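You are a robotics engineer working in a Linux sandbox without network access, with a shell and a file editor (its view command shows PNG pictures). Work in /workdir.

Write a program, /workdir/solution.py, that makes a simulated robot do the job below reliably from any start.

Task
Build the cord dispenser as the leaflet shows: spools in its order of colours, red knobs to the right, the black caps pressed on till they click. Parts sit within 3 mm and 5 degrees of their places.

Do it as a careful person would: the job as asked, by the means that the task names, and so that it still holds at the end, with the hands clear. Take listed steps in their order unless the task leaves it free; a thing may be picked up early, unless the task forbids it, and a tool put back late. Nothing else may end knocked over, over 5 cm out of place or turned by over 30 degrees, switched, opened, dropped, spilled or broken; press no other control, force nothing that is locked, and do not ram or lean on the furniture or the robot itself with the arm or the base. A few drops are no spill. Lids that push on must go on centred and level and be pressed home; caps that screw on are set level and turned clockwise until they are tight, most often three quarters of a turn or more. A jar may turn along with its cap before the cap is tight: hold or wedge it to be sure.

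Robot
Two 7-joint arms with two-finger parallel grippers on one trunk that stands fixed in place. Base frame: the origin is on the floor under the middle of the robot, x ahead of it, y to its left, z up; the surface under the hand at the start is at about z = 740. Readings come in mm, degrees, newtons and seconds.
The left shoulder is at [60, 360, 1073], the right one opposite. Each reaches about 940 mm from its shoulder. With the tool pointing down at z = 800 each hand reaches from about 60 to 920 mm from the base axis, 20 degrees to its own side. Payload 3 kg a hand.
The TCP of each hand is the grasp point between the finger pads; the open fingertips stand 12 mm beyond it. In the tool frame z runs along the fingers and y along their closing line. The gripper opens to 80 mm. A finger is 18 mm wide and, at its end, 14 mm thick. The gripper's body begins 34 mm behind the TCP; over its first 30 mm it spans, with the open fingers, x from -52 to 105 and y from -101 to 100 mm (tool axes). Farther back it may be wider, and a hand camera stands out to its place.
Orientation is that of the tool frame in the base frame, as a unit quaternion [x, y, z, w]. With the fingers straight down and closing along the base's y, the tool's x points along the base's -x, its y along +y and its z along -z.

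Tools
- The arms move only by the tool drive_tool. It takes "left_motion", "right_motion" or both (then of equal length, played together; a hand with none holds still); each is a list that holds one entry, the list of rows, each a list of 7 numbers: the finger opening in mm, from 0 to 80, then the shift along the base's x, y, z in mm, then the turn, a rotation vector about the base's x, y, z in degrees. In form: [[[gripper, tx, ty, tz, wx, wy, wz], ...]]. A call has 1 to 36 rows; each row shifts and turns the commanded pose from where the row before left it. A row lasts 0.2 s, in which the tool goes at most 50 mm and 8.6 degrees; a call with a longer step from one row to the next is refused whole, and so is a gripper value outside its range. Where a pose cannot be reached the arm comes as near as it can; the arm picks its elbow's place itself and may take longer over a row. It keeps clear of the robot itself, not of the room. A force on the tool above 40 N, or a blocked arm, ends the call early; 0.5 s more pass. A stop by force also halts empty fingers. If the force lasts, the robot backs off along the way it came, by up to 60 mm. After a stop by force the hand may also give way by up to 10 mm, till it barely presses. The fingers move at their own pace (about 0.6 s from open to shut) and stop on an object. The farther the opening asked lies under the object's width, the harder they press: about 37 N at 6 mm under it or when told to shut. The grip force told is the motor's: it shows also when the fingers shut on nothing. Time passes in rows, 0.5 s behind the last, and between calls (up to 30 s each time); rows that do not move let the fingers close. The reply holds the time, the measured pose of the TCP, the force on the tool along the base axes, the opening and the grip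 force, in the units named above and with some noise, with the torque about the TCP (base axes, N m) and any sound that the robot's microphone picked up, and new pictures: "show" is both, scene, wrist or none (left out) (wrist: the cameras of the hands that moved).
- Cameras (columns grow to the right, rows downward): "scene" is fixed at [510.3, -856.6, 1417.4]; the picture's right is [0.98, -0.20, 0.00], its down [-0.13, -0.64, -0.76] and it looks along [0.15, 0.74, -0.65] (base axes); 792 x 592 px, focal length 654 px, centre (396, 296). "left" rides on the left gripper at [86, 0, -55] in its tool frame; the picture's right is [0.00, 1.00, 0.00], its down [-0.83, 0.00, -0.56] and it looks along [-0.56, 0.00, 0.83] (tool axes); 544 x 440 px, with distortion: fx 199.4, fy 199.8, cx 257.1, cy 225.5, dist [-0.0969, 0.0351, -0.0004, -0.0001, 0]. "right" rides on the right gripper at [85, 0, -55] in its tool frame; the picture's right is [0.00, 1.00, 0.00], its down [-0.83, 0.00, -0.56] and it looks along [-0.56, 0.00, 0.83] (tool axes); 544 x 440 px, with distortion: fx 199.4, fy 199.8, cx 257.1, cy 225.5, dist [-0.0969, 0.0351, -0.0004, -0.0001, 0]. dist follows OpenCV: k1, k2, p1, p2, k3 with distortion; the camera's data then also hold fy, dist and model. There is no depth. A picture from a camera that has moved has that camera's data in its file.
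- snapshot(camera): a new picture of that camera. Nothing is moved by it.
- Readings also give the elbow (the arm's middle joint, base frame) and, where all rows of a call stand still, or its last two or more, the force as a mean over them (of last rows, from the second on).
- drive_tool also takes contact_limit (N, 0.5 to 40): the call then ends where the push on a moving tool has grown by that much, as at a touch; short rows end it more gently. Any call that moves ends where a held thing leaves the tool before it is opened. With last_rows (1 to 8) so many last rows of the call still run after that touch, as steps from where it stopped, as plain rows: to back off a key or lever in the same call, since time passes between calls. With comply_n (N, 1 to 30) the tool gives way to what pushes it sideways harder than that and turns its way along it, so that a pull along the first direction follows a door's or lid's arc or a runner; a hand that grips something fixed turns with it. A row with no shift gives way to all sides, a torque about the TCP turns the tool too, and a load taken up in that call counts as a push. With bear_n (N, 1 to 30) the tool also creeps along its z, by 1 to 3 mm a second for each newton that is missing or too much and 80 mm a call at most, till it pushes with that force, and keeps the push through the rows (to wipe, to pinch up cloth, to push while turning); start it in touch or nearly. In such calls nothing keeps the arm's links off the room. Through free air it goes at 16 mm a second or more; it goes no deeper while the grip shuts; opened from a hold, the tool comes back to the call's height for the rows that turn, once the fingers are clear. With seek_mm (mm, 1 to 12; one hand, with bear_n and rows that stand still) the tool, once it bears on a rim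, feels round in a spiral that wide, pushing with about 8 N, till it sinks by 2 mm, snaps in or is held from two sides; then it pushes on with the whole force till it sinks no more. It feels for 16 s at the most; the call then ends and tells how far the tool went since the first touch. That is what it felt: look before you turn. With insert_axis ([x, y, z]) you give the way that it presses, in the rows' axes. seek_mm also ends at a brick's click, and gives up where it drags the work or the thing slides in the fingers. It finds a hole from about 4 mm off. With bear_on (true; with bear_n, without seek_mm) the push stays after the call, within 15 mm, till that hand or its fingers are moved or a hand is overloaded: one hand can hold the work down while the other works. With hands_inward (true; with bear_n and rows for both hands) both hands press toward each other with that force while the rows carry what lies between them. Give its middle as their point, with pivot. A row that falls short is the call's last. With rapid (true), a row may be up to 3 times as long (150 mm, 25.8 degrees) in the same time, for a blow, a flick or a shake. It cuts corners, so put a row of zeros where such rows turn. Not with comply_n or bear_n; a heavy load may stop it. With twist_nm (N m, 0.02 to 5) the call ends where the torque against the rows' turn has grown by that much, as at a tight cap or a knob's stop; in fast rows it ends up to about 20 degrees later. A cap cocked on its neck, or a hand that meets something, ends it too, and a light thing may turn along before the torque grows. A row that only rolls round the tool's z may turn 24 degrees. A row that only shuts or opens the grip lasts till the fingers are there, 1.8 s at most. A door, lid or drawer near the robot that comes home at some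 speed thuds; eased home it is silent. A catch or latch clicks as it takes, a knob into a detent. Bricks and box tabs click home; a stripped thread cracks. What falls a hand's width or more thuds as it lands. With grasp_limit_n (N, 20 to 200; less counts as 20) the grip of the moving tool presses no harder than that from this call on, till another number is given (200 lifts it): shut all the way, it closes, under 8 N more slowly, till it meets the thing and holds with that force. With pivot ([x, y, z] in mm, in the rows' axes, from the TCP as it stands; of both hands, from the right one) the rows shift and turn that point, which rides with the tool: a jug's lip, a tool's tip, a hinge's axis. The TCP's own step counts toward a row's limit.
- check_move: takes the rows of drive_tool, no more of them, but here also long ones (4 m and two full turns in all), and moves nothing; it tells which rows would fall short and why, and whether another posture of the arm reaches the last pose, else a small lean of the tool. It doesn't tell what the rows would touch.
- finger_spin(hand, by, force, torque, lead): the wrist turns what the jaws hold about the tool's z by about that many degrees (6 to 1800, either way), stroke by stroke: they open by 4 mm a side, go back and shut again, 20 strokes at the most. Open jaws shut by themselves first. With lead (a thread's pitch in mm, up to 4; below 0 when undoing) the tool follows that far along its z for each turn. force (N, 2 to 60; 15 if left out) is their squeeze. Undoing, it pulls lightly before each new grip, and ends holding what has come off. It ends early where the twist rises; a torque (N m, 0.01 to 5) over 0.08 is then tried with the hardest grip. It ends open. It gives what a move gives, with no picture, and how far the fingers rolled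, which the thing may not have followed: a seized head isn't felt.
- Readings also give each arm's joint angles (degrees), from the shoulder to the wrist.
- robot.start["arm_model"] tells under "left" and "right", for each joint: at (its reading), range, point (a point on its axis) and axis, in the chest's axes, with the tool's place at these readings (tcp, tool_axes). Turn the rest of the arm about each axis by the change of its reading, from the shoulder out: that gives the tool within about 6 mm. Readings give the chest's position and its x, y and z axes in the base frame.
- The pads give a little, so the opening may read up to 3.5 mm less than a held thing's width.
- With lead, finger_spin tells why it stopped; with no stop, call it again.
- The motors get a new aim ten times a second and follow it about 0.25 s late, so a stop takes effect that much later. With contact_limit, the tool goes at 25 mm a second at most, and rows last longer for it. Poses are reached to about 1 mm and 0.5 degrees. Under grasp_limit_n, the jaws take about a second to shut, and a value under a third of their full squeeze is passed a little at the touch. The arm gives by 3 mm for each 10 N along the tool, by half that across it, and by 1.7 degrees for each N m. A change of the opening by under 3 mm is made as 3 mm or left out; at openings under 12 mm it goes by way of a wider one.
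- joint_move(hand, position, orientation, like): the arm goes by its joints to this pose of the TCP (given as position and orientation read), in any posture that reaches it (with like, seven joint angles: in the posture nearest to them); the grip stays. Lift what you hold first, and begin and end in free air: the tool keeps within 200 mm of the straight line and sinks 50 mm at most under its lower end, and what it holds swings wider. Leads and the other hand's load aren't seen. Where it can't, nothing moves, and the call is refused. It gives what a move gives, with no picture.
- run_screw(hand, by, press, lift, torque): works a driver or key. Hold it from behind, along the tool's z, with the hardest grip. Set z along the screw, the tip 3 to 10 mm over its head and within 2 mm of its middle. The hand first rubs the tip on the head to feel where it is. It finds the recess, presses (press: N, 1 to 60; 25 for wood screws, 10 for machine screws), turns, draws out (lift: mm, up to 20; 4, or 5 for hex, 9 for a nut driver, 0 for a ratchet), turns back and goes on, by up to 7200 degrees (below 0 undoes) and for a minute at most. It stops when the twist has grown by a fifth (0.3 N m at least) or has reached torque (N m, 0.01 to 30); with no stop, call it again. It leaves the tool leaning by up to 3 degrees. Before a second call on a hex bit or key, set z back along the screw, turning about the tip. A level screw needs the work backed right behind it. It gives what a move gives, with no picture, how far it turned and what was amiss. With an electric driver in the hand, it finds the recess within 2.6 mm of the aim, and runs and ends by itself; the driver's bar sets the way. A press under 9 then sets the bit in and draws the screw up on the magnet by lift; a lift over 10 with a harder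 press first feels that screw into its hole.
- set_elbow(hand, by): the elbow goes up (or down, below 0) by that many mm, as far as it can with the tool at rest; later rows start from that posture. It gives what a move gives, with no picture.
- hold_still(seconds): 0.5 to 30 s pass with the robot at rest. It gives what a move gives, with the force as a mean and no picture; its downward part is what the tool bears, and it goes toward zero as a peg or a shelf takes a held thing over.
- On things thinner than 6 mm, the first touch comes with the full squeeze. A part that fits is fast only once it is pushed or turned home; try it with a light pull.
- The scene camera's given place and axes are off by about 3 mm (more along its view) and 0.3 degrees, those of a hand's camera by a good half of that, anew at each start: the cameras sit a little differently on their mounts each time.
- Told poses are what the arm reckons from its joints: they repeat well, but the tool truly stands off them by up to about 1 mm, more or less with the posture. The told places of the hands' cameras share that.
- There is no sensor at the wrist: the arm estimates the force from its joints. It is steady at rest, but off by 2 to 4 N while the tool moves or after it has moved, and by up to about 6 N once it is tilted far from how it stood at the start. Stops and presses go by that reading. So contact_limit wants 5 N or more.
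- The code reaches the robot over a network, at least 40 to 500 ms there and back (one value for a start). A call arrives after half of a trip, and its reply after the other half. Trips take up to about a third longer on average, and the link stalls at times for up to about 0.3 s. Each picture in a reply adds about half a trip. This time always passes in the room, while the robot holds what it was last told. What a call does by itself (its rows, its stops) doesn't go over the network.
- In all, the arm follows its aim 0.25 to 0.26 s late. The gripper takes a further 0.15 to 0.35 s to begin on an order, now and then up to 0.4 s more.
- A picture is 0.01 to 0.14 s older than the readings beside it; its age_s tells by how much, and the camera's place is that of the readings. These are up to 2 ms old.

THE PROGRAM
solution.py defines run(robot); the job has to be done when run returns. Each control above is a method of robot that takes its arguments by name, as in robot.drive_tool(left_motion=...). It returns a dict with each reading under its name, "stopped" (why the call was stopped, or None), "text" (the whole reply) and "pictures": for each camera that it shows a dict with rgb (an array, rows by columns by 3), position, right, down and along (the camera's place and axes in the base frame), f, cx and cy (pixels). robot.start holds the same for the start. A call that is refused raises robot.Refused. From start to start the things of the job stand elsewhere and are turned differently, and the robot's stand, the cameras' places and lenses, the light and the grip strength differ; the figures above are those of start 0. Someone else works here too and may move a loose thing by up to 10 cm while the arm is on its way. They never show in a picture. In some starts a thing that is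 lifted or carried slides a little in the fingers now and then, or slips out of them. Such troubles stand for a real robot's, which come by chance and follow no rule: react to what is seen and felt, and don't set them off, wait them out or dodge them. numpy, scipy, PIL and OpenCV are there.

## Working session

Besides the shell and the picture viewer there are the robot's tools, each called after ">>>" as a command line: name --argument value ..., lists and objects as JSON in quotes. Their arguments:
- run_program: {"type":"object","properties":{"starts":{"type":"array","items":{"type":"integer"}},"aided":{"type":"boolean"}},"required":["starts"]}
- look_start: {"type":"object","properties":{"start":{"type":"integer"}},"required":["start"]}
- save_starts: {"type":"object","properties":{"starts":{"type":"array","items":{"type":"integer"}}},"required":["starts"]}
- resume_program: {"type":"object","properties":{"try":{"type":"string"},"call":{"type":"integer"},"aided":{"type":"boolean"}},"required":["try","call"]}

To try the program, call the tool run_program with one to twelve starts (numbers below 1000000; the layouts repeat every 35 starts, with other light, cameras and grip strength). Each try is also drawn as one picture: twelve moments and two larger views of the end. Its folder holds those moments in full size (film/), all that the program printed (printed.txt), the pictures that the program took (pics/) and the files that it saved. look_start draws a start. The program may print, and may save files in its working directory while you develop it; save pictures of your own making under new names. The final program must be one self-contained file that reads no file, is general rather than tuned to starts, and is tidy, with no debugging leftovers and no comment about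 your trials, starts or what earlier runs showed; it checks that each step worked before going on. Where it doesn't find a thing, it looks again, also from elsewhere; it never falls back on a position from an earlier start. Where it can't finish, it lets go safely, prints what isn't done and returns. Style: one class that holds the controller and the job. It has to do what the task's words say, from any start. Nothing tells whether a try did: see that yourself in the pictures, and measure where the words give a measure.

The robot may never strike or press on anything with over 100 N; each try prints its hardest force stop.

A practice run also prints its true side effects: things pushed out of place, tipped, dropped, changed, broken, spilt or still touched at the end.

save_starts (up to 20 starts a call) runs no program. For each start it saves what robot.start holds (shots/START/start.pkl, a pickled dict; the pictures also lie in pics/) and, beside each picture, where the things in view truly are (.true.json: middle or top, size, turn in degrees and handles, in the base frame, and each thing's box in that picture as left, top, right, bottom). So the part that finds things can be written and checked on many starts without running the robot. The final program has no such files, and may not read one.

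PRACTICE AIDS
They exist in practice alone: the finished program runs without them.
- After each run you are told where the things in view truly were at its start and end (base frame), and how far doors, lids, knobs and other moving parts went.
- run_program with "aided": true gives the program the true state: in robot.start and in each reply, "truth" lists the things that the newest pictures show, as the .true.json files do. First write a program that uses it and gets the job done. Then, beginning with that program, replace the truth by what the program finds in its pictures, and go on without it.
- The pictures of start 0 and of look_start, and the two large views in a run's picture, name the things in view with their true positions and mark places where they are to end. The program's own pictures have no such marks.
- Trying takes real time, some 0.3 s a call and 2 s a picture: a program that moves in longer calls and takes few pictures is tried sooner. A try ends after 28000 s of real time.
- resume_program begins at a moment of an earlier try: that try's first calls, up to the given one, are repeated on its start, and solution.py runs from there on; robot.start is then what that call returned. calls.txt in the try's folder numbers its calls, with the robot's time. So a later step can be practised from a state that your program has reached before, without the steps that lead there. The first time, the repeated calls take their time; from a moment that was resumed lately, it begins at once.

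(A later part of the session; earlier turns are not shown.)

```bash
cd /workdir; cat dev/see.py; cat dev/harness.py; cat dev/ld.py w/ed.py w/tr.sh w/hist.py
```

```text
from contextlib import suppress
from itertools import islice, permutations, product
from core import *

# ------------------------------------------------------------ finding things

TABLE = 740.0
BOARD_TOP = TABLE + 8
SPOOL_CRADLE_LEVEL = TABLE + 25.3
ROD_CRADLE_LEVEL = TABLE + 26.6
PLINTH_TOP = TABLE + PLINTH_HEIGHT
SPOOL_BOARD_HALF = np.array([82.0, 122.0])
ROD_BOARD_HALF = np.array([105.0, 122.0])
LEAFLET_X = 980.0
WORKPLACE = np.array([[440.0, -760.0], [1000.0, 400.0]])


def darkness(view):
    return -np.log(view.light.mean(2) + 0.01)


def warmth(view):
    return 3 * np.log((view.light[..., 0] + 0.01) / (view.light[..., 2] + 0.01))


def slope_map(views, channel, top, foot, grain):
    """The workplace from above: how the channel changes along x and along y, no edge counting for more than a clear one.

    A thing that stands out in the channel shows its far edges at the height of its top and its near ones at its foot.
    """
    xs, ys = (np.arange(low, high, grain) for low, high in WORKPLACE.T)
    total, count = np.zeros((len(xs), len(ys), 2), np.float32), np.zeros((len(xs), len(ys), 1), np.float32)
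    for view in views:
        image = channel(view).astype(np.float32)
        for level, side in ((top, 1), (foot, -1)):
            points = np.stack([*np.meshgrid(xs, ys, indexing="ij"), np.full((len(xs), len(ys)), level)], -1)
            slopes = np.stack(np.gradient(cv2.GaussianBlur(sample(image, project(view, points)), (0, 0), 1.0)), -1)
            back = unit(view.eye - points)
            weight = cv2.erode(in_sight(view, points).astype(np.uint8), np.ones((5, 5), np.uint8))[..., None] * back[..., 2:] ** 4
            fits = side * (slopes * back[..., :2]).sum(-1, keepdims=True) > 0
            total += weight * fits * slopes / (np.linalg.norm(slopes, axis=-1, keepdims=True) + 0.08)
            count += weight / 2
    return total / (count + 0.02)


def find_rectangles(views, half, channel, levels, headings, count=1, grain=2.0):
    """The level rectangles of this size that stand out most in the channel, as poses of their tops; levels are those of top and foot."""
    slopes = slope_map(views, channel, *levels, grain)
    reach = int(np.hypot(*half) / grain) + 3
    grid = np.stack(np.meshgrid(*[np.arange(-reach, reach + 1) * grain] * 2, indexing="ij"), -1)
    scores = []
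    for heading in headings:
        inside = np.clip((half - np.abs(grid @ axes_of(heading)[:2, :2])).min(-1) / (2 * grain) + 0.5, 0, 1)
        scores.append(sum(cv2.filter2D(slopes[..., k], -1, np.gradient(inside, axis=k).astype(np.float32),
                                       borderType=cv2.BORDER_CONSTANT) for k in (0, 1)))
    scores, found = np.array(scores) * grain / (4 * half.sum()), []
    for _ in range(count):
        turn, i, j = np.unravel_index(scores.argmax(), scores.shape)
        found.append((pose_at((*WORKPLACE[0] + grain * np.array([i, j]), levels[0]), headings[turn]), scores.max()))
        scores[:, max(i - 8, 0):i + 9, max(j - 8, 0):j + 9] = -1
    return found


def find_table_edge(views, grain=2.0):
    """The table's near edge, as a pose on it whose x points into the table, and how clearly it shows."""
    slopes = slope_map(views, lambda view: warmth(view) - darkness(view) / 2, TABLE, TABLE, grain)[..., 0]
    ys, xs = np.arange(-500.0, 250.0, 5), np.arange(WORKPLACE[0, 0], 700, grain)
    lines = [(x, heading) for x in xs for heading in np.arange(-8, 8.1, 0.5)]
    cells = np.array([np.c_[ys, x - ys * np.tan(np.radians(heading))] for x, heading in lines])
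    scores = sample(slopes, (cells - WORKPLACE[0, ::-1]) / grain).mean(1)
    x, heading = lines[scores.argmax()]
    return pose_at((x, 0, TABLE), heading), scores.max()


# ---------------------------------------------------------- coloured things

# Hue, how far it may be off, and the least saturation.
TINTS = {"red": (0, 13, 0.48), "orange": (24, 8, 0.66), "yellow": (49, 9, 0.56),
         "green": (118, 30, 0.38), "blue": (224, 18, 0.45), "purple": (275, 20, 0.36)}


def ramp(values, width):
    return np.clip(values / width + 0.5, 0, 1)


def tinted(view, colour):
    """For each pixel how surely it has this colour, from 0 to 1."""
    if colour not in view.tints:
        hue, saturation, value = cv2.split(cv2.cvtColor(cv2.GaussianBlur(view.rgb, (0, 0), 0.7), cv2.COLOR_RGB2HSV))
        if colour == "black":
            value = value / cv2.blur(cv2.dilate(cv2.medianBlur(value, 5), np.ones((31, 31), np.uint8)), (41, 41))
            view.tints[colour] = ramp(0.36 + 0.26 * ramp(0.33 - saturation, 0.15) - value, 0.3)
        else:
            middle, play, least = TINTS[colour]
            view.tints[colour] = (ramp(play - np.abs(wrap(hue - middle)), play) * ramp(saturation - least, 0.3)
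                                  * ramp(value - 0.06, 0.04))
    return view.tints[colour]


def patches(view, colour):
    """The middle and the hull of each solid patch of this colour."""
    mask = cv2.morphologyEx((tinted(view, colour) > 0.45).astype(np.uint8), cv2.MORPH_OPEN, np.ones((2, 2), np.uint8))
    found = []
    for rim in cv2.findContours(mask, cv2.RETR_EXTERNAL, cv2.CHAIN_APPROX_NONE)[0]:
        hull, (left, top, width, height) = cv2.convexHull(rim)[:, 0], cv2.boundingRect(rim)
        inside = cv2.fillConvexPoly(np.zeros((height, width), np.uint8), hull - [left, top], 1) > 0
        solid = mask[top:top + height, left:left + width][inside].mean() > (0.7 if colour == "black" else 0.45)
        if solid and cv2.contourArea(hull) > 3:
            found.append((np.array(cv2.minAreaRect(hull)[0]) - 0.5, hull.astype(np.float32)))
    return found


def find_blobs(view, colour, level):
    """The place and the width of each patch of this colour, taken to lie at the given height."""
    blobs = []
    for middle, hull in patches(view, colour):
        place = ground(view, middle, level)[0]
        area = cv2.contourArea(ground(view, hull, level)[:, :2].astype(np.float32))
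        if in_sight(view, place):
            blobs.append((place, np.sqrt(area * unit(view.eye - place)[2])))
    return blobs


def chroma(view, colour):
    """How strongly each pixel leans to this colour's hue; unlike tinted, it changes evenly across an edge."""
    red, green, blue = cv2.split(cv2.GaussianBlur(view.rgb, (0, 0), 0.6))
    hue = np.radians(TINTS[colour][0])
    lean = (red - (green + blue) / 2) * np.cos(hue) + 0.866 * (green - blue) * np.sin(hue)
    return (1.5 * lean / (np.maximum(np.maximum(red, green), blue) + 0.1)).astype(np.float32)


def redness(view):
    red, green, blue = cv2.split(cv2.GaussianBlur(view.rgb, (0, 0), 0.6))
    return 1.2 * (red - 2 * green + blue) / (red + 0.25)


def rod_tint(view):
    """High on a red knob and on a steel shaft, which is cooler than the wood and the table round it."""
    return 2 * np.maximum(redness(view) - 0.15, 0) - np.minimum(warmth(view), 2.5) / 3


def shaft_heading(views, knob):
    """The way in which a shaft leads off from this place, and how clearly it does."""
    headings, scores = np.arange(-180.0, 180.0, 1.0), 0
    along = np.stack([np.cos(np.radians(headings)), np.sin(np.radians(headings)), np.full(len(headings), -0.015)], 1)[:, None]
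    line = knob + along * np.arange(16.0, 172.0, 4)[:, None]
    for view in views:
        image, aside = cv2.GaussianBlur(rod_tint(view), (0, 0), 1.0), 8 * unit(np.cross(along, view.eye - line))
        middle, one, other = (sample(image, project(view, line + k * aside)) for k in (0, 1, -1))
        stands_out = np.clip((middle - np.maximum(one, other)) / 0.1, 0, 1)
        scores = scores + (stands_out * in_sight(view, line)).mean(1) / len(views)
    return headings[scores.argmax()], scores.max()


def hollowness(view, cap, end):
    """How much darker than its rim the middle of this end of a cap is: near 0 at the closed end."""
    turn = np.arange(24) * np.pi / 12
    discs = np.array([[(8.5 * end, r * np.cos(a), r * np.sin(a)) for a in turn] for r in (1.5, 3.0, 4.5, 6.0)])
    value = sample(view.rgb.max(2), project(view, point_on(cap, discs)))
    return 1 - np.percentile(value[:3], 15) / np.percentile(value[2:], 70)


def read_leaflet(view):
    """The colours of the back row and of the front row, from left to right, in the leaflet's picture from above; and its y."""
    spots = {}
    for colour in TINTS:
        rays = np.array([ray_through(view, middle)[0] for middle, _ in patches(view, colour)]).reshape(-1, 3)
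        upright = view.eye + rays * (LEAFLET_X - view.eye[0]) / np.maximum(rays[:, :1], 0.05)
        spots[colour] = (upright[:, 1:] * [-1, 1])[upright[:, 2] > TABLE - 20]
    if not all(map(len, spots.values())):
        return None
    grid = np.array([(column, row, 1) for row in (1, 0) for column in range(3)], float)
    orders, best = np.array(list(permutations(range(6)))), (0.12, None)
    for seed in spots["purple"]:
        near = [group[np.argsort(np.linalg.norm(group - seed, axis=1))[:count]]
                for group, count in zip(spots.values(), (3, 2, 2, 1, 1, 1))]
        for six in product(*near):
            points = np.array(six)[orders]
            frames = np.linalg.pinv(grid) @ points
            across, up = frames[:, 0], frames[:, 1]
            square = (across[:, 0] > 4 * np.abs(across[:, 1])) & (up[:, 1] > 2 * np.abs(up[:, 0]))
            miss = np.where(square, np.abs(grid @ frames - points).max((1, 2)) / (np.abs(across[:, 0]) + 1e-6), 9)
            if miss.min() < best[0]:
                best = miss.min(), (np.array(list(spots))[orders[miss.argmin()]].reshape(2, 3).tolist(), -np.mean(six, 0)[0])
    return best[1]


# ------------------------------------------------------------ measuring parts
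# Each measure takes the views, the part and a guess of its pose, and gives its pose and how well that fits.

def best_of(fits):
    return max(fits, key=lambda result: result[1])


def blob_near(view, part, place):
    """The place of the patch of the part's colour and size that lies nearest to this place, at its height."""
    places = [spot for spot, width in find_blobs(view, part.colour, place[2]) if 0.6 < width / part.kind.blob < 1.35]
    return min(places, key=lambda spot: distance(spot, place), default=None)


def blob_centre(views, part, place):
    """Where the views' rays to the part's patch meet."""
    spots = [blob_near(view, part, place) for view in views]
    if any(spot is None or distance(spot, place) > 35 for spot in spots):
        return None
    across = [np.eye(3) - np.outer(way, way) for way in (unit(spot - view.eye) for spot, view in zip(spots, views))]
    return np.linalg.solve(sum(across) + 0.002 * np.eye(3), sum(a @ spot for a, spot in zip(across, spots)) + 0.002 * place)


def measure_cylinder(views, part, guess, outline):
    centre = blob_centre(views, part, guess[:3])
    if centre is None:
        return guess, 0.0
    pitches, spread = ((0, 35, -35), [6, 6, 6, 25, 8, 0]) if len(views) > 1 else ((0,), [6, 6, 0, 25, 0, 0])
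    turns = [guess[3:5], (0, 90), *product((0, 45, 90, 135), pitches)]
    return best_of(fit(views, outline, pose_at(centre, *turn), spread, lambda view: tinted(view, part.colour), swell=0.7)
                   for turn in turns)


def at_rest(pose):
    """A cylinder that is found nearly lying or nearly standing is just that."""
    way = axes_of(*pose[3:])[:, 0]
    heading, pitch = np.degrees([np.arctan2(way[1], way[0]), np.arcsin(np.clip(way[2], -1, 1))])
    return pose_at(pose[:3], heading, 0 if abs(pitch) < 7 else np.copysign(90, pitch) if abs(pitch) > 80 else pitch)


def measure_spool(views, part, guess):
    pose, score = measure_cylinder(views, part, guess, spool_outline)
    pose = at_rest(pose)
    cradled = abs(pose[2] - SPOOL_CRADLE_LEVEL) < 4 and not pose[4]
    if cradled:
        pose[2] = SPOOL_CRADLE_LEVEL
    spread = [3, 3, 0 if cradled or len(views) == 1 else 3, 5, 0, 0]
    return fit(views, spool_outline, pose, spread, lambda view: chroma(view, part.colour), (4, 3, 2), 0.7)[0], score


def coverage(view, colour, pose, half, radius):
    """How much of the side of a cylinder here has this colour; None if too little of it is in sight."""
    eye = point_in(pose, view.eye)
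    angles = np.arctan2(eye[2], eye[1]) + np.linspace(-1, 1, 9)
    points = point_on(pose, [(x, radius * np.cos(a), radius * np.sin(a)) for x in np.linspace(-half, half, 9) for a in angles])
    points = points[in_sight(view, points)]
    return sample(tinted(view, colour), project(view, points)).mean() if len(points) > 45 else None


def measure_cap(views, part, guess):
    rough = measure_cylinder(views, part, guess, lambda pose, view: cylinder_outline(pose, view, 7.4, 9.6))
    fine = fit(views, lambda pose, view: button_outline(pose, view, 1), at_rest(rough[0]), [2, 2, 2, 6, 3, 0], None, (4, 3, 2), 0.5)
    pose, score = fine if fine[1] > 0.6 else rough
    black = min(sample(tinted(view, "black"), project(view, point_on(pose, 5 * np.vstack([np.eye(3), -np.eye(3)])))).mean() for view in views)
    return at_rest(pose), score * min(black / 0.7, 1) * (rough[1] > 0)


def measure_knob(views, guess):
    return fit(views, button_outline, guess, [5, 5, 5 * (len(views) > 1), 0, 0, 0], redness, swell=0.5)


def on_line(rod, knob):
    """Whether a rod with its knob here has its tip in its holes."""
    if rod.goal is None:
        return False
    x, y, z = point_in(rod.goal, knob)
    return -166 < x < 8 and abs(y) < 4 - x / 25 and -4 + x / 16 < z < 4


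def measure_rod(views, part, guess):
    centre = blob_centre(views, part, guess[:3])
    if centre is None:
        return guess, 0.0
    knob, score = measure_knob(views, pose_at(centre, guess[3]))
    if on_line(part, knob[:3]):
        return measure_knob(views, pose_at(knob[:3], part.goal[3]))
    heading, clearness = shaft_heading(views, centre)
    knob, score = measure_knob(views, pose_at(centre, heading))
    pose, _ = best_of(fit(views, shaft_outline, knob + [0, 0, 0, 0, pitch, 0], [0, 0, 0, 3, 3, 0], rod_tint, swell=0.3)
                      for pitch in (0, -4, 4))
    if len(views) == 1 or abs(pose[2] - ROD_CRADLE_LEVEL) < 2 and abs(pose[4]) < 2:
        pose[[2, 4]] = ROD_CRADLE_LEVEL, 0
    return pose, score * (clearness > 0.35)


def measure_cheek(views, part, guess):
    return best_of(fit(views, cheek_outline, compose(guess, pose_at((0, aside, 0), turn)), [5, 5, 1.5, 3, 0, 0])
                   for aside in (0, -5, 5) for turn in (0, -3, 3))


def measure_slide(view, part, gripped):
    """How a held cheek or rod now sits in the fingers, in which it may have sunk and tipped since it was gripped."""
    down = -axes_of(*view.hand[3:])[2] * [1, 0, 1]

    def held(numbers):
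        sunk, tipped, ahead, aside, askew = numbers
        return compose(pose_at(sunk * down + ahead * np.cross(Y, down) + aside * Y, askew, tipped), gripped)

    def model(numbers, view):
        pose = compose(view.hand, held(numbers))
        if part.kind is CHEEK:
            return cheek_outline(pose, view, 2 * CHEEK_HALF[2])
        return np.vstack([button_outline(pose, view), shaft_outline(pose, view)])

    channel, sinks, tips = (None, (0, 5, 10, 15, 20), (0, -6, 6)) if part.kind is CHEEK else (rod_tint, (0, 4), (0, -2, 2, 4, 7, 11, 16))
    fits = [fit([view], model, [sunk, tipped, 0, 0, 0], [3, 2, 0.5, 0.7, 0.5], channel, (6, 4, 3, 2), 0.3)
            for sunk, tipped in product(sinks, tips)]
    (sunk, tipped, _, aside, askew), score = max(fits, key=lambda found: found[1] - 0.004 * np.abs(found[0][:2]).sum())
    if part.kind is CHEEK:
        return held([sunk * (abs(sunk) > 3.5), tipped * (abs(tipped) > 5), 0, 0, 0]), score
    slid = max(abs(sunk), abs(sunk + ROD_TIP * np.radians(tipped))) > 3
    return held([sunk * slid, tipped * slid, 0, aside, askew]), score


# --------------------------------------------------------------------- parts

def grasp(place, heading, pitch, width, penalty=0.0):
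    """A hand's pose in a part's frame, the part's width between the pads, and how many degrees of lean it is worth to avoid."""
    return Record(pose=pose_at(place, heading, pitch), width=width, penalty=penalty)


def slanted(rise, heading, pitch, width, penalty):
    return grasp(axes_of(heading, pitch) @ (rise * Z), heading, pitch, width, penalty)


ROLLS = [axes_of(0, 0, roll) for roll in (*range(-8, 9, 2), *range(10, 351, 5))]

# turns leave a part looking the same; rests are the height, pitch and roll at which it stays put on the table.
SPOOL = Record(
    shape=[((0, 0, 0), (22, 14.5, 9)), ((0, 0, 0), (22, 9, 14.5))], blob=29, measure=measure_spool, rests=[(14.5, 0, 0), (19.8, 15, 0), (23.6, 30, 0)],
    turns=np.array([flip @ roll for flip in (axes_of(0), axes_of(180)) for roll in ROLLS]),
    grasps=[slanted(6, 0, 0, 28, 0), slanted(4, 90, 0, 44, 12), *(slanted(7, 0, pitch, 28, 5) for pitch in (-90, -70, -45, -20, 20, 45))])
CAP = Record(
    shape=[((0, 0, 0), (9, 10, 10))], blob=19, measure=measure_cap, rests=[(10, 0, 0)], turns=np.array(ROLLS),
    grasps=[grasp((-1, 0, 8.3), 0, 0, 20), grasp((-1, 0, 8.3), 180, 0, 20, 15),
            *(slanted(10, heading, pitch, 20, 10) for heading in (0, 180) for pitch in (-45, 45))])
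ROD = Record(
    shape=[((0, 0, 0), (9, 10, 10)), ((94, 0, 0), (85, 3.5, 3.5))], blob=19, measure=measure_rod, rests=[(10, -2.1, 0)],
    turns=np.array(ROLLS),
    grasps=[grasp((-7, 0, 3), 180, -50, 20), grasp((-7, 0, 3.5), 180, -42, 20, 25), grasp((0, 0, 5), 180, -10, 20, 40)])
CHEEK = Record(
    shape=[((0, 0, 0), CHEEK_HALF)], blob=None, measure=measure_cheek, rests=[],
    turns=np.array([axes_of(heading, pitch) for heading in (0, 180) for pitch in (0, 180)]),
    grasps=[grasp((0, 0, 11), 0, 8, 9), grasp((0, 0, 15), 0, 20, 9, 5), grasp((0, 0, 29), 0, 0, 9, 40)])
"""Dev only: traces the job, logs views and truth, prints a verdict."""
import pickle,traceback,functools,time
import job
from job import *
np.set_printoptions(precision=1,suppress=True,linewidth=250)
NAMES=dict(cherry='red',canary='yellow',iris='purple',fern='green',cobalt='blue',tangerine='orange')
def short(a):
    if isinstance(a,Record):
        if hasattr(a,'name'): return a.name[4:]
        if hasattr(a,'cost'): return f'plan({a.hand} {a.grasp.pose} at {a.pose} cost {a.cost:.0f})'
        if hasattr(a,'rgb'): return f'v{getattr(a,"n","")}'
        return '..'
    if isinstance(a,(list,tuple)): return '['+' '.join(map(short,a))+']'
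    if callable(a): return getattr(a,'__name__','f')
    if isinstance(a,(float,np.floating)): return f'{a:.2f}'
    return str(a)
TRACED='find_parts read_order set_cheek ease_in bring_plinth set_spool set_rod thread centre_rod set_cap slip_on press_home survey see_plinth plinth_stays cheek_stands locate examine facing_bore fetch close_on note_slide set_down let_go lose recover back_plinth put_finger nudge press_down finish cheek_error'.split()
import io
KINDS=dict(SPOOL=SPOOL,CAP=CAP,ROD=ROD,CHEEK=CHEEK)
def dumps(o):
    f=io.BytesIO(); p=pickle.Pickler(f); p.persistent_id=lambda x: next((n for n,k in KINDS.items() if k is x),None); p.dump(o); return f.getvalue()
def state(run,call,name=None):
    c,n,b=[e for e in pickle.load(open(f'/workdir/runs/{run}/states.pkl','rb')) if e[0]<=call and name in(None,e[1])][-1]
    u=pickle.Unpickler(io.BytesIO(b)); u.persistent_load=KINDS.get; s=Assembler.__new__(Assembler); s.__dict__.update(u.load()); return s
class Traced(Assembler):
    def __init__(s,robot):
        s.f=open('trace.txt','w'); s.depth=0; s.log=[]; s.calls=0; s.truth={}; s.events=[]; s.states=[]; s.last=None
        s.note(robot.start)
        for name in ('measure_slide',):
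            setattr(job,name,s.wrapf(name,getattr(job,name)))
        for k in (SPOOL,CAP,ROD,CHEEK): k.measure=s.wrapf('measure',k.measure)
        super().__init__(robot)
    def wrapf(s,name,f):
        def g(*a):
            r=f(*a); s.say(f'{name} {short(a[0])} -> {short(r)}'); return r
        return g
    def say(s,t): s.f.write(f'{s.calls:4d} {getattr(s,"reading",{}).get("time_s",0):6.1f} '+' '*s.depth+t+'\n'); s.f.flush()
    def note(s,r):
        for n in set(t['name'] for t in r.get('truth') or []):
            new=[t for t in r['truth'] if t['name']==n]; old=s.truth.get(n,[])
            if len(new)==1 and len(old)==2: new.append(max(old,key=lambda t:np.linalg.norm(np.subtract(t['centre'],new[0]['centre']))))
            s.truth[n]=new
    def true_of(s,part,near):
        n={v:k+' cord spool' for k,v in NAMES.items()}[part.colour] if part.kind is SPOOL else 'rod cap' if part.kind is CAP else 'spool rod' if part.kind is ROD else 'dispenser cheek'
        c=point_on(near,(85,0,0)) if part.kind is ROD else near[:3]
        if n not in s.truth: return ''
        t=min(s.truth[n],key=lambda t:distance(np.array(t['centre']),c))
        return f'true-est {point_in(pose_at(c,*near[3:]),t["centre"])} yaw {t["yaw"]} tilt {t["tilt"]}'
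    def drive(s,rows,**o):
        s.calls+=1
        try: return super().drive(rows,**o)
        finally:
            r=s.reading; s.note(r); heard=[l for l in r['text'].split('\n') if l.startswith('heard')]
            if r['stopped'] or heard or s.loud: s.say('  '+' '.join(f'{h} {s.measured(h)} F {r[h+"_force"]} w {r[h+"_grip_width"]}' for h in rows)+f' {(r["stopped"] or "")[:70]} {heard or ""}')
            for h in rows:
                if len(rows)==1 and 'contact_limit' not in o and distance(s.aim[h],s.measured(h))>2.5 and not any(rows[h][-1][0][1:]) : s.say(f'  OFF {h} aim {s.aim[h]} by {s.measured(h)-s.aim[h]} j {np.round(r[h+"_joint angles"])} '+' '.join(l for l in r['text'].split('\n') if ': [' not in l and 'grip_w' not in l and 'finger_f' not in l and 'time_s' not in l)[:200])
            if s.watch and s.loud:
                q=s.robot.snapshot(camera=list(rows)[0]); s.note(q)
                s.say('     '+' | '.join(f'{t["name"]} {t["centre"]} {t["tilt"]}' for t in q['truth'] if any(w in t['name'] for w in s.watch))+' aim '+str([s.aim[h] for h in rows]))
    loud=False; watch=()
    def span(s,left):
        r=super().span(left); s.say(f'span {r:.1f} F {s.reading["left_force"]} {s.reading["right_force"]}'); return r
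    def view(s,hand):
        v=super().view(hand); r=s.reading; v.n=len(s.log)
        s.log.append(dict(tag=s.last,h=hand,pic=r['pictures'][hand],read={k:x for k,x in r.items() if k!='pictures'},mount=s.mount[hand].copy(),gains=s.gains[hand],call=s.calls,
            plinth=None if s.plinth is None else s.plinth.copy(),load=s.load and dict(name=s.load.part.name,held=s.load.held,gripped=s.load.gripped)))
        return v
    def after(s,name,a):
        if name=='see_plinth' and 'dispenser plinth' in s.truth:
            t=s.truth['dispenser plinth'][0]; return f' plinth {s.plinth[:4]} true-est {np.r_[t["centre"][:2],t["yaw"]]-s.plinth[[0,1,3]]} '+' '.join(f'{p.colour} {p.local[:4]}' for p in s.spools.values() if p.local is not None)
        if name=='locate': return f' {a[0].pose} '+s.true_of(a[0],a[0].pose)
        if name in('note_slide','arrive') and s.load: return f' held-gripped {relative(s.load.gripped,s.load.held)} '+s.true_of(s.load.part,compose(s.measured(s.load.hand),s.load.held))
        if name=='close_on': return f' w {s.reading[a[1].hand+"_grip_width"]}'
        return ''
    def verdict(s):
        if not s.truth: return 'no truth'
        for cam in ('scene','left','right'): s.note(s.robot.snapshot(camera=cam))
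        t=s.truth['dispenser plinth'][0]; P=pose_at((*t['centre'][:2],768),t['yaw']); out=[]; worst=0; far=0
        def err(t,c,tilt):
            e=point_in(P,t['centre'])-c; return np.linalg.norm(e),e,max(abs(t['tilt']-tilt),abs(wrap(t['yaw']-P[3],90)))
        for n,c,tilt in [('dispenser cheek',(x,0,13.7),0) for x in (73.5,-73.5)]+[(k+' cord spool',(45.7*i,y,14.3),90) for k,i,y in [('fern',-1,28),('cobalt',0,28),('iris',1,28),('cherry',-1,-28),('tangerine',0,-28),('canary',1,-28)]]+[(n,(x,y,13.8),90) for n,x in (('spool rod',3.8),('rod cap',-89.2)) for y in (28,-28)]:
            d,e,a=min((err(t,c,tilt) for t in s.truth[n]),key=lambda r:r[0]); s.say(f'{n} {e} {a}'); worst=max(worst,d)
            if d>30: far+=1
            elif d>2.4 or a>3: out.append(f'{n} {e} {a:.0f}')
        return f'worst {worst:.1f} far {far} '+'; '.join(out)
def trace(name):
    f=getattr(Assembler,name)
    def g(s,*a,**k):
        if name=='see_plinth' and s.plinth_seen_by==a[0] and not k: return None
        if name in('fetch','bring_plinth','recover','close_on'): s.states.append((s.calls,name,dumps({k:v for k,v in s.__dict__.items() if k not in('robot','f','log','states','reading')})))
        s.say(name+' '+' '.join(map(short,a))); s.depth+=1; last,s.last=s.last,name
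        try:
            r=f(s,*a,**k); x=s.after(name,a)
            if x or r is not None: s.say('= '+('' if r is None else short(r))+x)
            return r
        except Setback as e:
            if not hasattr(e,'told'): e.told=1; s.say(f'SETBACK {e}'); s.events.append(f'{s.calls}:{str(e)[:45]}')
            if len(s.events)>6: raise RuntimeError('too many setbacks')
            raise
        finally: s.depth-=1; s.last=last
    setattr(Traced,name,g)
for n in TRACED: trace(n)
def run(robot,cls=Traced):
    s=cls(robot)
    try: s.build()
    except Exception: s.say(traceback.format_exc()); print('CRASH',traceback.format_exc()[-200:])
    try: v=s.verdict()
    except Exception as e: v=repr(e)
    s.say(f'VERDICT {v} | {s.events}'); print(v[:300],s.events[:6],f'cpu {time.process_time():.0f}')
    pickle.dump(s.log,open('data.pkl','wb')); pickle.dump(s.states,open('states.pkl','wb'))
def resume(robot,run,call,script,name=None,watch=()):
    """script(s) is run from the state saved at that call; watch: true things to print after each call."""
    old=state(run,call,name); assert old.calls==call,old.calls
    s=Traced.__new__(Traced); s.__dict__.update(old.__dict__)
    s.robot,s.reading,s.f,s.log,s.states,s.depth,s.events=robot,robot.start,open('trace.txt','w'),[],[],0,[]
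    job.measure_slide=s.wrapf('measure_slide',job.measure_slide)
    for k in (SPOOL,CAP,ROD,CHEEK): k.measure=s.wrapf('measure',k.measure)
    s.watch=watch
    try: script(s)
    except Exception: s.say(traceback.format_exc()); print('CRASH',traceback.format_exc()[-200:])
    try: v=s.verdict()
    except Exception as e: v=repr(e)
    s.say(f'VERDICT {v} | {s.events}'); print(v[:300],s.events[:6])
    pickle.dump(s.log,open('data.pkl','wb')); pickle.dump(s.states,open('states.pkl','wb'))
import pickle,sys,glob,time
sys.path.insert(0,'/workdir/dev')
from job import *
from mont import mont
np.set_printoptions(precision=2,suppress=True,linewidth=200)
def load(run):
    d=pickle.load(open(f'/workdir/runs/{run}/data.pkl','rb')); gains={}; mounts={}
    for e in d:
        if e['h'] not in gains: gains[e['h']]=white_balance(e['pic'])
        mounts[e['h']]=e['mount']
    for e in d:
        r=e['read']; h=e['h']
        e['v']=make_view(e['pic'],r[h+'_position'],r[h+'_grip_width'],mounts[h],e.get('gains',gains[h])); e['truth']=r.get('truth') or []
    return d
def true(d,name):
    out=[]
    for e in d:
        for t in e['truth']:
            if t['name']==name and not any(np.linalg.norm(np.subtract(t['centre'],o[:3]))<3 for o in out): out.append(pose_at(t['centre'],t['yaw']))
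    return out
def bgr(v): return np.ascontiguousarray(np.clip(v.rgb[:,:,::-1]*255,0,255).astype(np.uint8))
def draw(v,pts,k=3,crop=None,im=None,col=(0,255,0)):
    if im is None: im=cv2.resize(bgr(v),None,fx=k,fy=k,interpolation=cv2.INTER_CUBIC)
    uv=project(v,pts)
    for p in uv: cv2.circle(im,tuple(int(round((c+.5)*k-.5)) for c in p),1,col,-1)
    if crop:
        c=(uv.mean(0)*k).astype(int); im=cv2.getRectSubPix(im,(crop[0]*k,crop[1]*k),tuple(map(float,c)))
    return im
S18=[f'018_start{s}' for s in (1,2,4,6,7,8,9,10,11,12,13,15)]
def sub(path,old,new,count=1):
    p='/workdir/dev/'+path; s=open(p).read()
    assert s.count(old)>=1,('missing',old[:60])
    assert count==0 or s.count(old)==count,('count',s.count(old),old[:60])
    open(p,'w').write(s.replace(old,new))
def between(path,a,b,new):
    p='/workdir/dev/'+path; s=open(p).read()
    assert s.count(a)==1,('a',s.count(a),a)
    i=s.index(a); j=s.index(b,i+len(a))
    open(p,'w').write(s[:i]+new+s[j:])
#!/bin/bash
# tr.sh run from to
awk -v a=${2:-0} -v b=${3:-99999} '$1+0>=a && $1+0<=b' /workdir/runs/$1/trace.txt | grep -v "measure \[\|examine \|plinth_stays v\|= True\|^.\{12\} *= \[ *[0-9]\|note_slide v\|bring_plinth $" | cut -c1-${4:-200}
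import sys,pickle,numpy as np
d=pickle.load(open(f'/workdir/runs/{sys.argv[1]}/data.pkl','rb'))
lo,hi=(int(sys.argv[2]),int(sys.argv[3])) if len(sys.argv)>3 else (0,1e9)
seen={}
for i,e in enumerate(d):
    for t in e['read'].get('truth') or []:
        c=np.array(t['centre']); L=seen.setdefault(t['name'],[])
        if not any(np.abs(c-o).max()<1.5 for o in L):
            if L and lo<=e['call']<=hi and (len(sys.argv)<5 or any(k in t['name'] for k in sys.argv[4:])): print(f"v{i} call {e['call']} {t['name']} {c} yaw {t['yaw']} tilt {t['tilt']}")
            L.append(c)
```

```bash
cd /workdir; for r in 028_start0 028_start2 028_start7 028_start5; do echo == $r; grep -n -A40 "press_home" runs/$r/trace.txt | grep "press_home\|span\|heard\|force\|SETBACK" | cut -d- -f2- | cut -c1-170 | head -70; done
```

```text
== 028_start0
342: 276  829.1  press_home first cap
 277  830.6   span 197.1 F [0.4, 1.0, -0.7] [0.3, -2.3, -0.3]
 278  832.2   span 196.7 F [0.5, 6.1, -0.5] [0.9, -7.1, -0.7]
 279  833.7   span 196.5 F [0.3, 9.8, -0.8] [0.0, -12.6, -0.3]
 280  835.2   span 196.5 F [-0.6, 15.1, -1.2] [0.3, -16.9, 0.1]
 281  836.7   span 195.4 F [-0.8, 17.6, -2.6] [-0.3, -20.6, -1.2]
 282  838.3   span 195.3 F [-0.4, 22.9, -3.4] [0.0, -25.4, -0.7]
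 283  839.8   span 195.2 F [-0.1, 27.5, -2.9] [0.0, -29.1, -0.3]
 284  841.5     left [627.   39.1 789.6 -89.6  15.7   0. ] F [0.2, 0.9, -0.4] w 0.0 right [ 623.5 -181.1  789.   -91.9  -15.3    0.1] F [0.4, -1.9, 0.4] w 0.0 stopped in 
 284  841.5   span 196.5 F [0.2, 0.9, -0.4] [0.4, -1.9, 0.4]
 286  845.0   SETBACK the cap has not clicked
363: 301  883.0  press_home first cap
 302  884.5   span 196.4 F [-1.5, 0.5, 0.8] [0.2, -3.9, 0.8]
 303  886.0   span 196.2 F [-1.1, 4.4, 0.0] [0.1, -8.0, -0.6]
 304  887.5   span 195.9 F [-1.0, 8.7, 0.2] [0.0, -11.3, -0.1]
 305  889.1   span 195.6 F [-0.5, 13.0, -0.9] [0.0, -17.0, -0.2]
 306  890.6   span 194.9 F [-0.7, 18.2, -0.7] [0.3, -20.4, -0.3]
 307  892.1   span 194.7 F [0.0, 21.8, -0.7] [-0.2, -24.7, -1.2]
 308  893.6   span 194.6 F [0.2, 27.0, 0.8] [0.1, -28.9, -0.7]
 309  895.2   span 194.8 F [0.2, 31.5, -0.2] [-1.1, -34.5, -1.2]
 310  896.4     left [627.4  38.4 789.9 -89.2  16.   -0.2] F [-0.7, 0.6, -0.4] w 3.6 right [ 624.3 -181.7  789.2  -92.1  -15.4    0. ] F [0.3, -2.4, 0.1] w 0.0 stopped in
 310  896.4   span 196.3 F [-0.7, 0.6, -0.4] [0.3, -2.4, 0.1]
 312  899.9   SETBACK the cap has not clicked
385: 329  940.7  press_home first cap
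 330  942.3   span 196.4 F [0.2, 2.2, -0.6] [0.4, -2.7, 0.1]
 331  943.8   span 196.2 F [0.3, 5.8, -0.6] [0.3, -6.7, 0.8]
 332  945.3   span 196.0 F [-0.2, 9.2, -0.5] [0.0, -11.0, 0.3]
 333  946.8   span 195.4 F [-0.1, 14.2, -0.7] [0.7, -15.3, 0.5]
 334  948.4   span 195.5 F [0.0, 18.4, -2.0] [-0.6, -20.4, -1.3]
 335  949.9   span 195.1 F [0.3, 22.5, -1.5] [-0.5, -23.7, -1.1]
 336  951.4   span 195.2 F [0.1, 27.1, -0.9] [-0.6, -29.4, -0.9]
 337  952.7     left [627.   38.9 788.5 -89.7  15.5   0. ] F [0.6, 0.7, -1.4] w 10.1 right [ 624.6 -181.8  789.6  -92.4  -15.5    0.1] F [0.7, -4.1, -0.4] w 0.0 stopped i
 337  952.7   span 197.0 F [0.6, 0.7, -1.4] [0.7, -4.1, -0.4]
 339  956.2   SETBACK the cap has not clicked
406: 358  998.8  press_home first cap
 359 1000.3   span 197.5 F [1.2, 1.2, -1.8] [-0.1, -4.5, -0.5]
 360 1001.8   span 197.2 F [0.5, 6.4, -1.7] [0.0, -8.3, -1.1]
 361 1003.4   span 196.4 F [1.3, 10.3, -1.8] [0.2, -12.9, -0.3]
 362 1004.9   span 196.6 F [1.5, 14.6, -0.8] [0.8, -17.1, -0.5]
 363 1006.4   span 195.5 F [0.8, 19.0, -1.7] [-0.1, -21.3, -0.3]
 364 1007.9     left [627.2  38.4 790.1 -90.5  16.3  -0.1] F [1.2, 22.9, -1.3] w 0.0 right [ 622.6 -180.6  789.9  -91.6  -16.1   -0.1] F [0.6, -25.5, -1.2] w 0.0  ['heard
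 364 1007.9   span 195.1 F [1.2, 22.9, -1.3] [0.6, -25.5, -1.2]
 385 1061.8   span 188.9 F [0.7, 0.3, -1.5] [0.7, -0.7, 0.5]
439: 392 1076.8  press_home second cap
 393 1078.3   span 197.4 F [0.7, -0.5, -0.4] [0.1, -3.4, 0.1]
 394 1079.8   span 197.0 F [0.4, 3.5, -0.7] [0.2, -8.3, 0.5]
 395 1081.3   span 196.6 F [0.6, 8.5, -0.6] [-0.3, -13.1, 0.0]
 396 1082.9   span 196.5 F [0.5, 12.0, -0.8] [0.0, -16.3, 1.3]
 397 1084.4   span 195.7 F [0.8, 16.1, -1.5] [-0.3, -20.0, -0.2]
 398 1085.9   span 195.7 F [1.3, 21.7, -2.1] [0.4, -25.4, -0.8]
 399 1087.4   span 195.5 F [0.7, 25.3, -1.9] [-0.1, -29.4, -0.8]
 400 1089.0   span 195.3 F [0.8, 34.8, -0.8] [-0.4, -38.5, 0.0]
 401 1090.2     left [683.5  38.  788.5 -90.3  15.3  -0.1] F [-0.4, 1.7, 0.2] w 0.0 right [ 679.4 -182.6  789.2  -92.2  -15.2    0.1] F [-0.5, -3.7, 0.3] w 0.0 stopped in
 401 1090.2   span 197.0 F [-0.4, 1.7, 0.2] [-0.5, -3.7, 0.3]
 403 1093.7   SETBACK the cap has not clicked
461: 421 1135.8  press_home second cap
 422 1137.3   span 197.2 F [2.0, 1.3, -1.0] [-0.4, -3.7, -0.7]
 423 1138.9   span 197.0 F [0.8, 4.8, -1.2] [-0.5, -7.2, -0.8]
 424 1140.4   span 196.5 F [1.2, 9.3, -1.0] [-0.2, -11.5, -1.3]
 425 1142.0   span 196.6 F [1.3, 12.7, -1.1] [-1.4, -14.7, -0.6]
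 426 1143.5   span 196.3 F [1.1, 17.3, -1.7] [-0.2, -18.0, -1.0]
 427 1145.0   span 195.7 F [1.8, 21.0, -2.3] [0.0, -23.3, -1.3]
 428 1146.6     left [683.7  37.5 790.2 -90.3  16.3  -0. ] F [1.5, 26.2, -2.2] w 0.0 right [ 678.9 -181.7  790.5  -91.6  -16.     0. ] F [0.5, -28.6, -0.9] w 0.0  ['heard
 428 1146.6   span 195.3 F [1.5, 26.2, -2.2] [0.5, -28.6, -0.9]
== 028_start2
306: 262  729.9  press_home first cap
 263  731.3   span 197.1 F [-0.3, 2.3, 2.4] [-1.1, -1.1, 0.4]
 264  732.6   span 196.7 F [-0.6, 6.5, 1.7] [-0.6, -8.3, 1.3]
 265  734.0   span 196.6 F [-1.3, 10.5, 2.7] [0.0, -11.2, 0.9]
 266  735.4   span 196.4 F [-1.2, 15.6, 2.8] [-0.8, -16.3, -0.2]
 267  736.7   span 195.6 F [-1.2, 20.3, 0.9] [1.0, -21.8, -1.5]
 268  738.1   span 195.4 F [-0.7, 24.2, 0.0] [0.2, -24.8, -1.5]
 269  739.5   span 195.2 F [-0.5, 29.0, -0.1] [-0.1, -30.6, -1.1]
 270  740.7     left [631.6  39.4 789.  -89.8  15.8  -0. ] F [-1.2, 2.0, 1.8] w 10.1 right [ 629.1 -180.1  788.6  -91.4  -15.7   -0.3] F [0.0, -2.7, -0.4] w 0.0 stopped i
 270  740.7   span 195.7 F [-1.2, 2.0, 1.8] [0.0, -2.7, -0.4]
 272  743.8   SETBACK the cap has not clicked
327: 288  779.1  press_home first cap
 289  780.5   span 196.8 F [-1.1, 1.0, 0.7] [1.2, -4.2, -0.2]
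 290  781.9   span 196.0 F [-1.1, 6.0, 1.3] [0.5, -7.0, -0.4]
 291  783.2   span 195.4 F [-0.5, 10.8, 1.5] [-0.5, -12.7, 0.3]
 292  784.6   span 194.9 F [-0.5, 14.9, 0.9] [-1.1, -15.4, -1.0]
 293  786.0   span 195.0 F [-0.1, 19.6, 1.0] [-1.0, -20.7, -1.2]
 294  787.4   span 194.9 F [-1.1, 24.2, 1.8] [-0.7, -24.8, 0.5]
 295  788.7   span 194.8 F [0.0, 28.5, 1.3] [-1.2, -28.6, -0.2]
 296  790.0   span 194.6 F [-1.1, 32.8, 1.4] [0.1, -34.1, 0.1]
 297  791.1     left [634.2  39.8 788.9 -90.   15.6  -0.3] F [-1.7, 1.2, 1.6] w 10.1 right [ 629.  -179.6  790.2  -92.3  -15.9    0.1] F [-0.9, -3.4, -0.7] w 0.0 stopped 
 297  791.1   span 195.6 F [-1.7, 1.2, 1.6] [-0.9, -3.4, -0.7]
 299  794.2   SETBACK the cap has not clicked
349: 316  832.2  press_home first cap
 317  833.6   span 197.0 F [0.4, 1.4, 1.6] [-2.5, -2.7, 0.3]
 318  835.0   span 196.6 F [0.4, 5.5, 1.2] [-2.0, -7.5, 0.0]
 319  836.3   span 195.6 F [0.7, 9.1, 0.4] [-1.0, -12.6, -0.3]
 320  837.6   span 195.0 F [0.4, 14.3, -0.7] [-1.7, -16.2, -0.7]
 321  839.0   span 194.5 F [1.0, 17.9, -0.4] [-1.3, -19.6, -0.2]
 322  840.4   span 194.4 F [0.1, 21.7, -0.8] [-1.3, -23.8, -0.8]
 323  841.7     left [633.8  38.8 790.2 -90.3  16.3  -0. ] F [0.4, 26.1, -0.3] w 0.0 right [ 629.1 -178.9  790.   -92.1  -16.3    0.2] F [-2.5, -28.4, -1.0] w 0.0  ['hear
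 323  841.7   span 193.7 F [0.4, 26.1, -0.3] [-2.5, -28.4, -1.0]
 347  897.2   span 196.5 F [-0.1, 5.9, 2.4] [-0.1, -7.0, 0.5]
 350  902.4   span 188.5 F [-0.2, -1.8, 1.7] [-0.3, 0.6, 1.1]
384: 356  913.5  press_home second cap
 357  914.9   span 197.1 F [-2.0, 1.5, 2.5] [0.1, -3.0, 0.7]
 358  916.2   span 196.6 F [-1.6, 5.4, 2.0] [-0.5, -7.0, 1.5]
 359  917.6   span 196.7 F [-1.7, 9.6, 2.6] [-0.5, -11.5, 1.0]
 360  919.0   span 196.0 F [-1.4, 15.0, 1.9] [-0.5, -15.9, 0.0]
 361  920.3     left [690.   38.7 790.4 -90.7  16.4  -0.2] F [-0.8, 18.0, 1.3] w 0.0 right [ 685.5 -180.4  789.7  -91.7  -16.4   -0.1] F [-0.1, -18.9, -0.5] w 0.0  ['hear
 361  920.3   span 195.1 F [-0.8, 18.0, 1.3] [-0.1, -18.9, -0.5]
== 028_start7
288: 242  619.8  press_home first cap
 243  621.0   span 196.4 F [0.4, 2.8, 2.3] [0.2, -2.2, -2.2]
 244  622.1   span 196.3 F [-0.2, 6.4, 2.0] [0.2, -7.3, -1.9]
 245  623.3   span 195.4 F [0.8, 10.3, 3.0] [0.0, -11.0, -2.0]
 246  624.4     left [660.4  85.  790.2 -90.8  16.7   0. ] F [0.5, 14.6, 3.3] w 0.0 right [ 655.4 -133.6  789.9  -91.7  -16.5    0.2] F [0.4, -15.2, -1.9] w 0.0  ['heard:
 246  624.4   span 194.6 F [0.5, 14.6, 3.3] [0.4, -15.2, -1.9]
 271  674.8   span 188.9 F [1.8, 1.1, 1.3] [0.3, -0.1, -2.8]
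319: 276  684.7  press_home second cap
 277  685.9   span 196.6 F [-0.6, 4.3, 1.2] [0.6, -1.6, -1.8]
 278  687.0   span 196.0 F [-1.2, 7.1, 1.5] [0.5, -5.7, -1.8]
 279  688.2   span 195.6 F [-0.4, 10.3, 1.3] [0.0, -8.7, -1.4]
 280  689.3     left [716.1  84.3 790.1 -90.9  16.7  -0.1] F [0.0, 14.3, 1.7] w 0.0 right [ 711.8 -134.6  790.3  -91.6  -16.8    0. ] F [-0.4, -12.6, -2.8] w 0.0  ['heard
 280  689.3   span 194.8 F [0.0, 14.3, 1.7] [-0.4, -12.6, -2.8]
== 028_start5
358: 299  773.3  press_home first cap
 300  774.5   span 197.0 F [-0.4, 3.3, -2.1] [-0.4, -2.3, -0.6]
 301  775.6   span 196.7 F [-0.3, 7.7, -2.0] [-0.9, -7.0, -0.3]
 302  776.8   span 196.6 F [-0.3, 11.7, -1.8] [-0.7, -11.6, 0.2]
 303  778.0   span 196.3 F [-0.1, 16.0, -2.3] [-0.4, -15.4, -0.1]
 304  779.2   span 195.9 F [-0.6, 20.3, -3.4] [-1.0, -20.0, 0.3]
 305  780.4   span 195.6 F [-0.3, 25.9, -3.5] [-1.6, -24.7, -0.4]
 306  781.6   span 195.4 F [0.1, 30.1, -3.7] [-0.2, -29.9, -0.8]
 307  782.8   span 195.3 F [-0.3, 39.4, -3.9] [-0.2, -39.3, -2.1]
 308  783.7     left [635.   53.8 787.8 -88.8  15.5   0.1] F [-1.1, 3.9, -3.9] w 9.8 right [ 634.3 -166.1  789.1  -91.2  -15.8   -0.1] F [0.1, -3.0, -0.3] w 0.0 stopped i
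 308  783.7   span 196.1 F [-1.1, 3.9, -3.9] [0.1, -3.0, -0.3]
 310  786.5   SETBACK the cap has not clicked
380: 330  824.9  press_home first cap
 331  826.1   span 197.1 F [0.5, 3.6, -2.3] [-0.5, -3.3, -0.2]
 332  827.3   span 196.8 F [0.6, 8.1, -2.6] [0.0, -7.7, -1.4]
 333  828.5   span 196.1 F [0.5, 12.7, -3.2] [-0.3, -12.5, -0.6]
 334  829.7   span 195.6 F [0.7, 16.7, -4.2] [0.5, -15.3, -0.6]
 335  830.9   span 195.6 F [0.8, 20.5, -4.4] [-0.3, -19.8, -0.8]
 336  832.1   span 195.4 F [0.0, 26.2, -3.3] [-0.4, -24.8, -0.6]
 337  833.2   span 195.3 F [1.0, 29.4, -3.4] [-0.2, -27.8, -0.8]
 338  834.3     left [636.4  53.9 789.6 -88.9  15.7  -0.1] F [1.0, 2.5, -1.7] w 5.8 right [ 634.6 -166.9  787.9  -91.3  -15.9    0.1] F [0.3, -2.6, 0.2] w 0.0 stopped in 
 338  834.3   span 197.0 F [1.0, 2.5, -1.7] [0.3, -2.6, 0.2]
 340  837.1   SETBACK the cap has not clicked
401: 356  870.4  press_home first cap
 357  871.6   span 197.4 F [0.7, 4.8, -2.9] [-0.9, -4.2, 0.4]
 358  872.8   span 197.3 F [0.2, 7.8, -2.6] [-1.4, -7.2, 0.0]
 359  874.0   span 196.1 F [0.3, 11.6, -5.0] [-1.0, -11.6, -0.6]
 360  875.2   span 195.5 F [0.5, 15.4, -6.1] [-1.3, -15.5, -1.0]
 361  876.4   span 195.0 F [0.6, 18.6, -6.0] [-1.4, -18.9, -1.5]
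 362  877.6   span 194.9 F [0.8, 23.5, -5.5] [-1.0, -23.6, -2.5]
 363  878.8   span 194.9 F [0.3, 27.5, -5.7] [-1.3, -26.9, -2.8]
 364  880.0   span 194.8 F [0.6, 32.1, -4.8] [-1.2, -31.5, -2.6]
 365  881.2     left [638.1  53.8 788.9 -89.4  15.5  -0.2] F [-0.9, 3.8, -2.0] w 10.0 right [ 634.5 -165.4  788.   -92.2  -15.5    0.1] F [-0.4, -2.7, 0.5] w 0.0 stopped 
 365  881.2   span 195.5 F [-0.9, 3.8, -2.0] [-0.4, -2.7, 0.5]
 367  884.0   SETBACK the cap has not clicked
423: 387  922.3  press_home first cap
 388  923.5   span 196.4 F [0.2, 3.4, -2.1] [-0.8, -3.3, -0.6]
 389  924.7   span 195.8 F [0.3, 7.6, -2.4] [-0.2, -7.4, -1.2]
 390  925.9   span 195.3 F [0.8, 12.3, -2.6] [-0.3, -12.0, -1.7]
 391  927.1   span 194.8 F [0.7, 16.5, -2.7] [-0.4, -16.0, -1.6]
 392  928.3   span 194.6 F [1.1, 21.3, -2.7] [-1.4, -20.0, -2.1]
 393  929.5   span 194.5 F [1.0, 25.6, -3.8] [-1.6, -25.4, -2.1]
 394  930.6   span 194.4 F [1.5, 29.8, -3.5] [-1.6, -29.6, -1.7]
 395  931.6     left [638.7  53.5 788.6 -89.8  15.6  -0. ] F [0.8, 3.1, -2.0] w 10.0 right [ 635.5 -166.   789.   -92.5  -16.     0.1] F [-0.4, -3.7, -1.2] w 0.0 stopped 
 395  931.6   span 195.7 F [0.8, 3.1, -2.0] [-0.4, -3.7, -1.2]
 397  934.4   SETBACK the cap has not clicked
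444: 419  974.8  press_home first cap
 420  975.9   span 196.1 F [-1.4, 2.4, -3.3] [-1.4, -2.4, -1.1]
 421  977.1   span 195.5 F [-1.9, 7.0, -3.3] [-1.0, -7.1, -1.2]
 422  978.3   span 194.8 F [-1.4, 11.3, -3.5] [-1.1, -11.3, -1.7]
 423  979.5   span 194.7 F [-0.7, 15.0, -4.1] [-1.1, -14.7, -2.0]
 424  980.7   span 194.6 F [-1.4, 19.9, -3.6] [-0.7, -19.8, -1.6]
 425  981.9   span 194.7 F [-1.1, 24.3, -3.6] [-0.5, -24.3, -2.0]
 426  983.1   span 194.6 F [-0.9, 27.4, -4.1] [-0.9, -29.4, -1.7]
 427  984.0     left [641.3  55.9 788.2 -90.5  15.5   0.1] F [-1.4, 3.7, -3.8] w 0.0 right [ 634.1 -163.8  788.6  -92.8  -15.3   -0. ] F [0.5, -4.3, 0.1] w 10.0 stopped i
 427  984.0   span 196.1 F [-1.4, 3.7, -3.8] [0.5, -4.3, 0.1]
 429  986.8   SETBACK the cap has not clicked
458:  File "/workdir/dev/job.py", line 511, in press_home
476:    self.press_home(cap)
```

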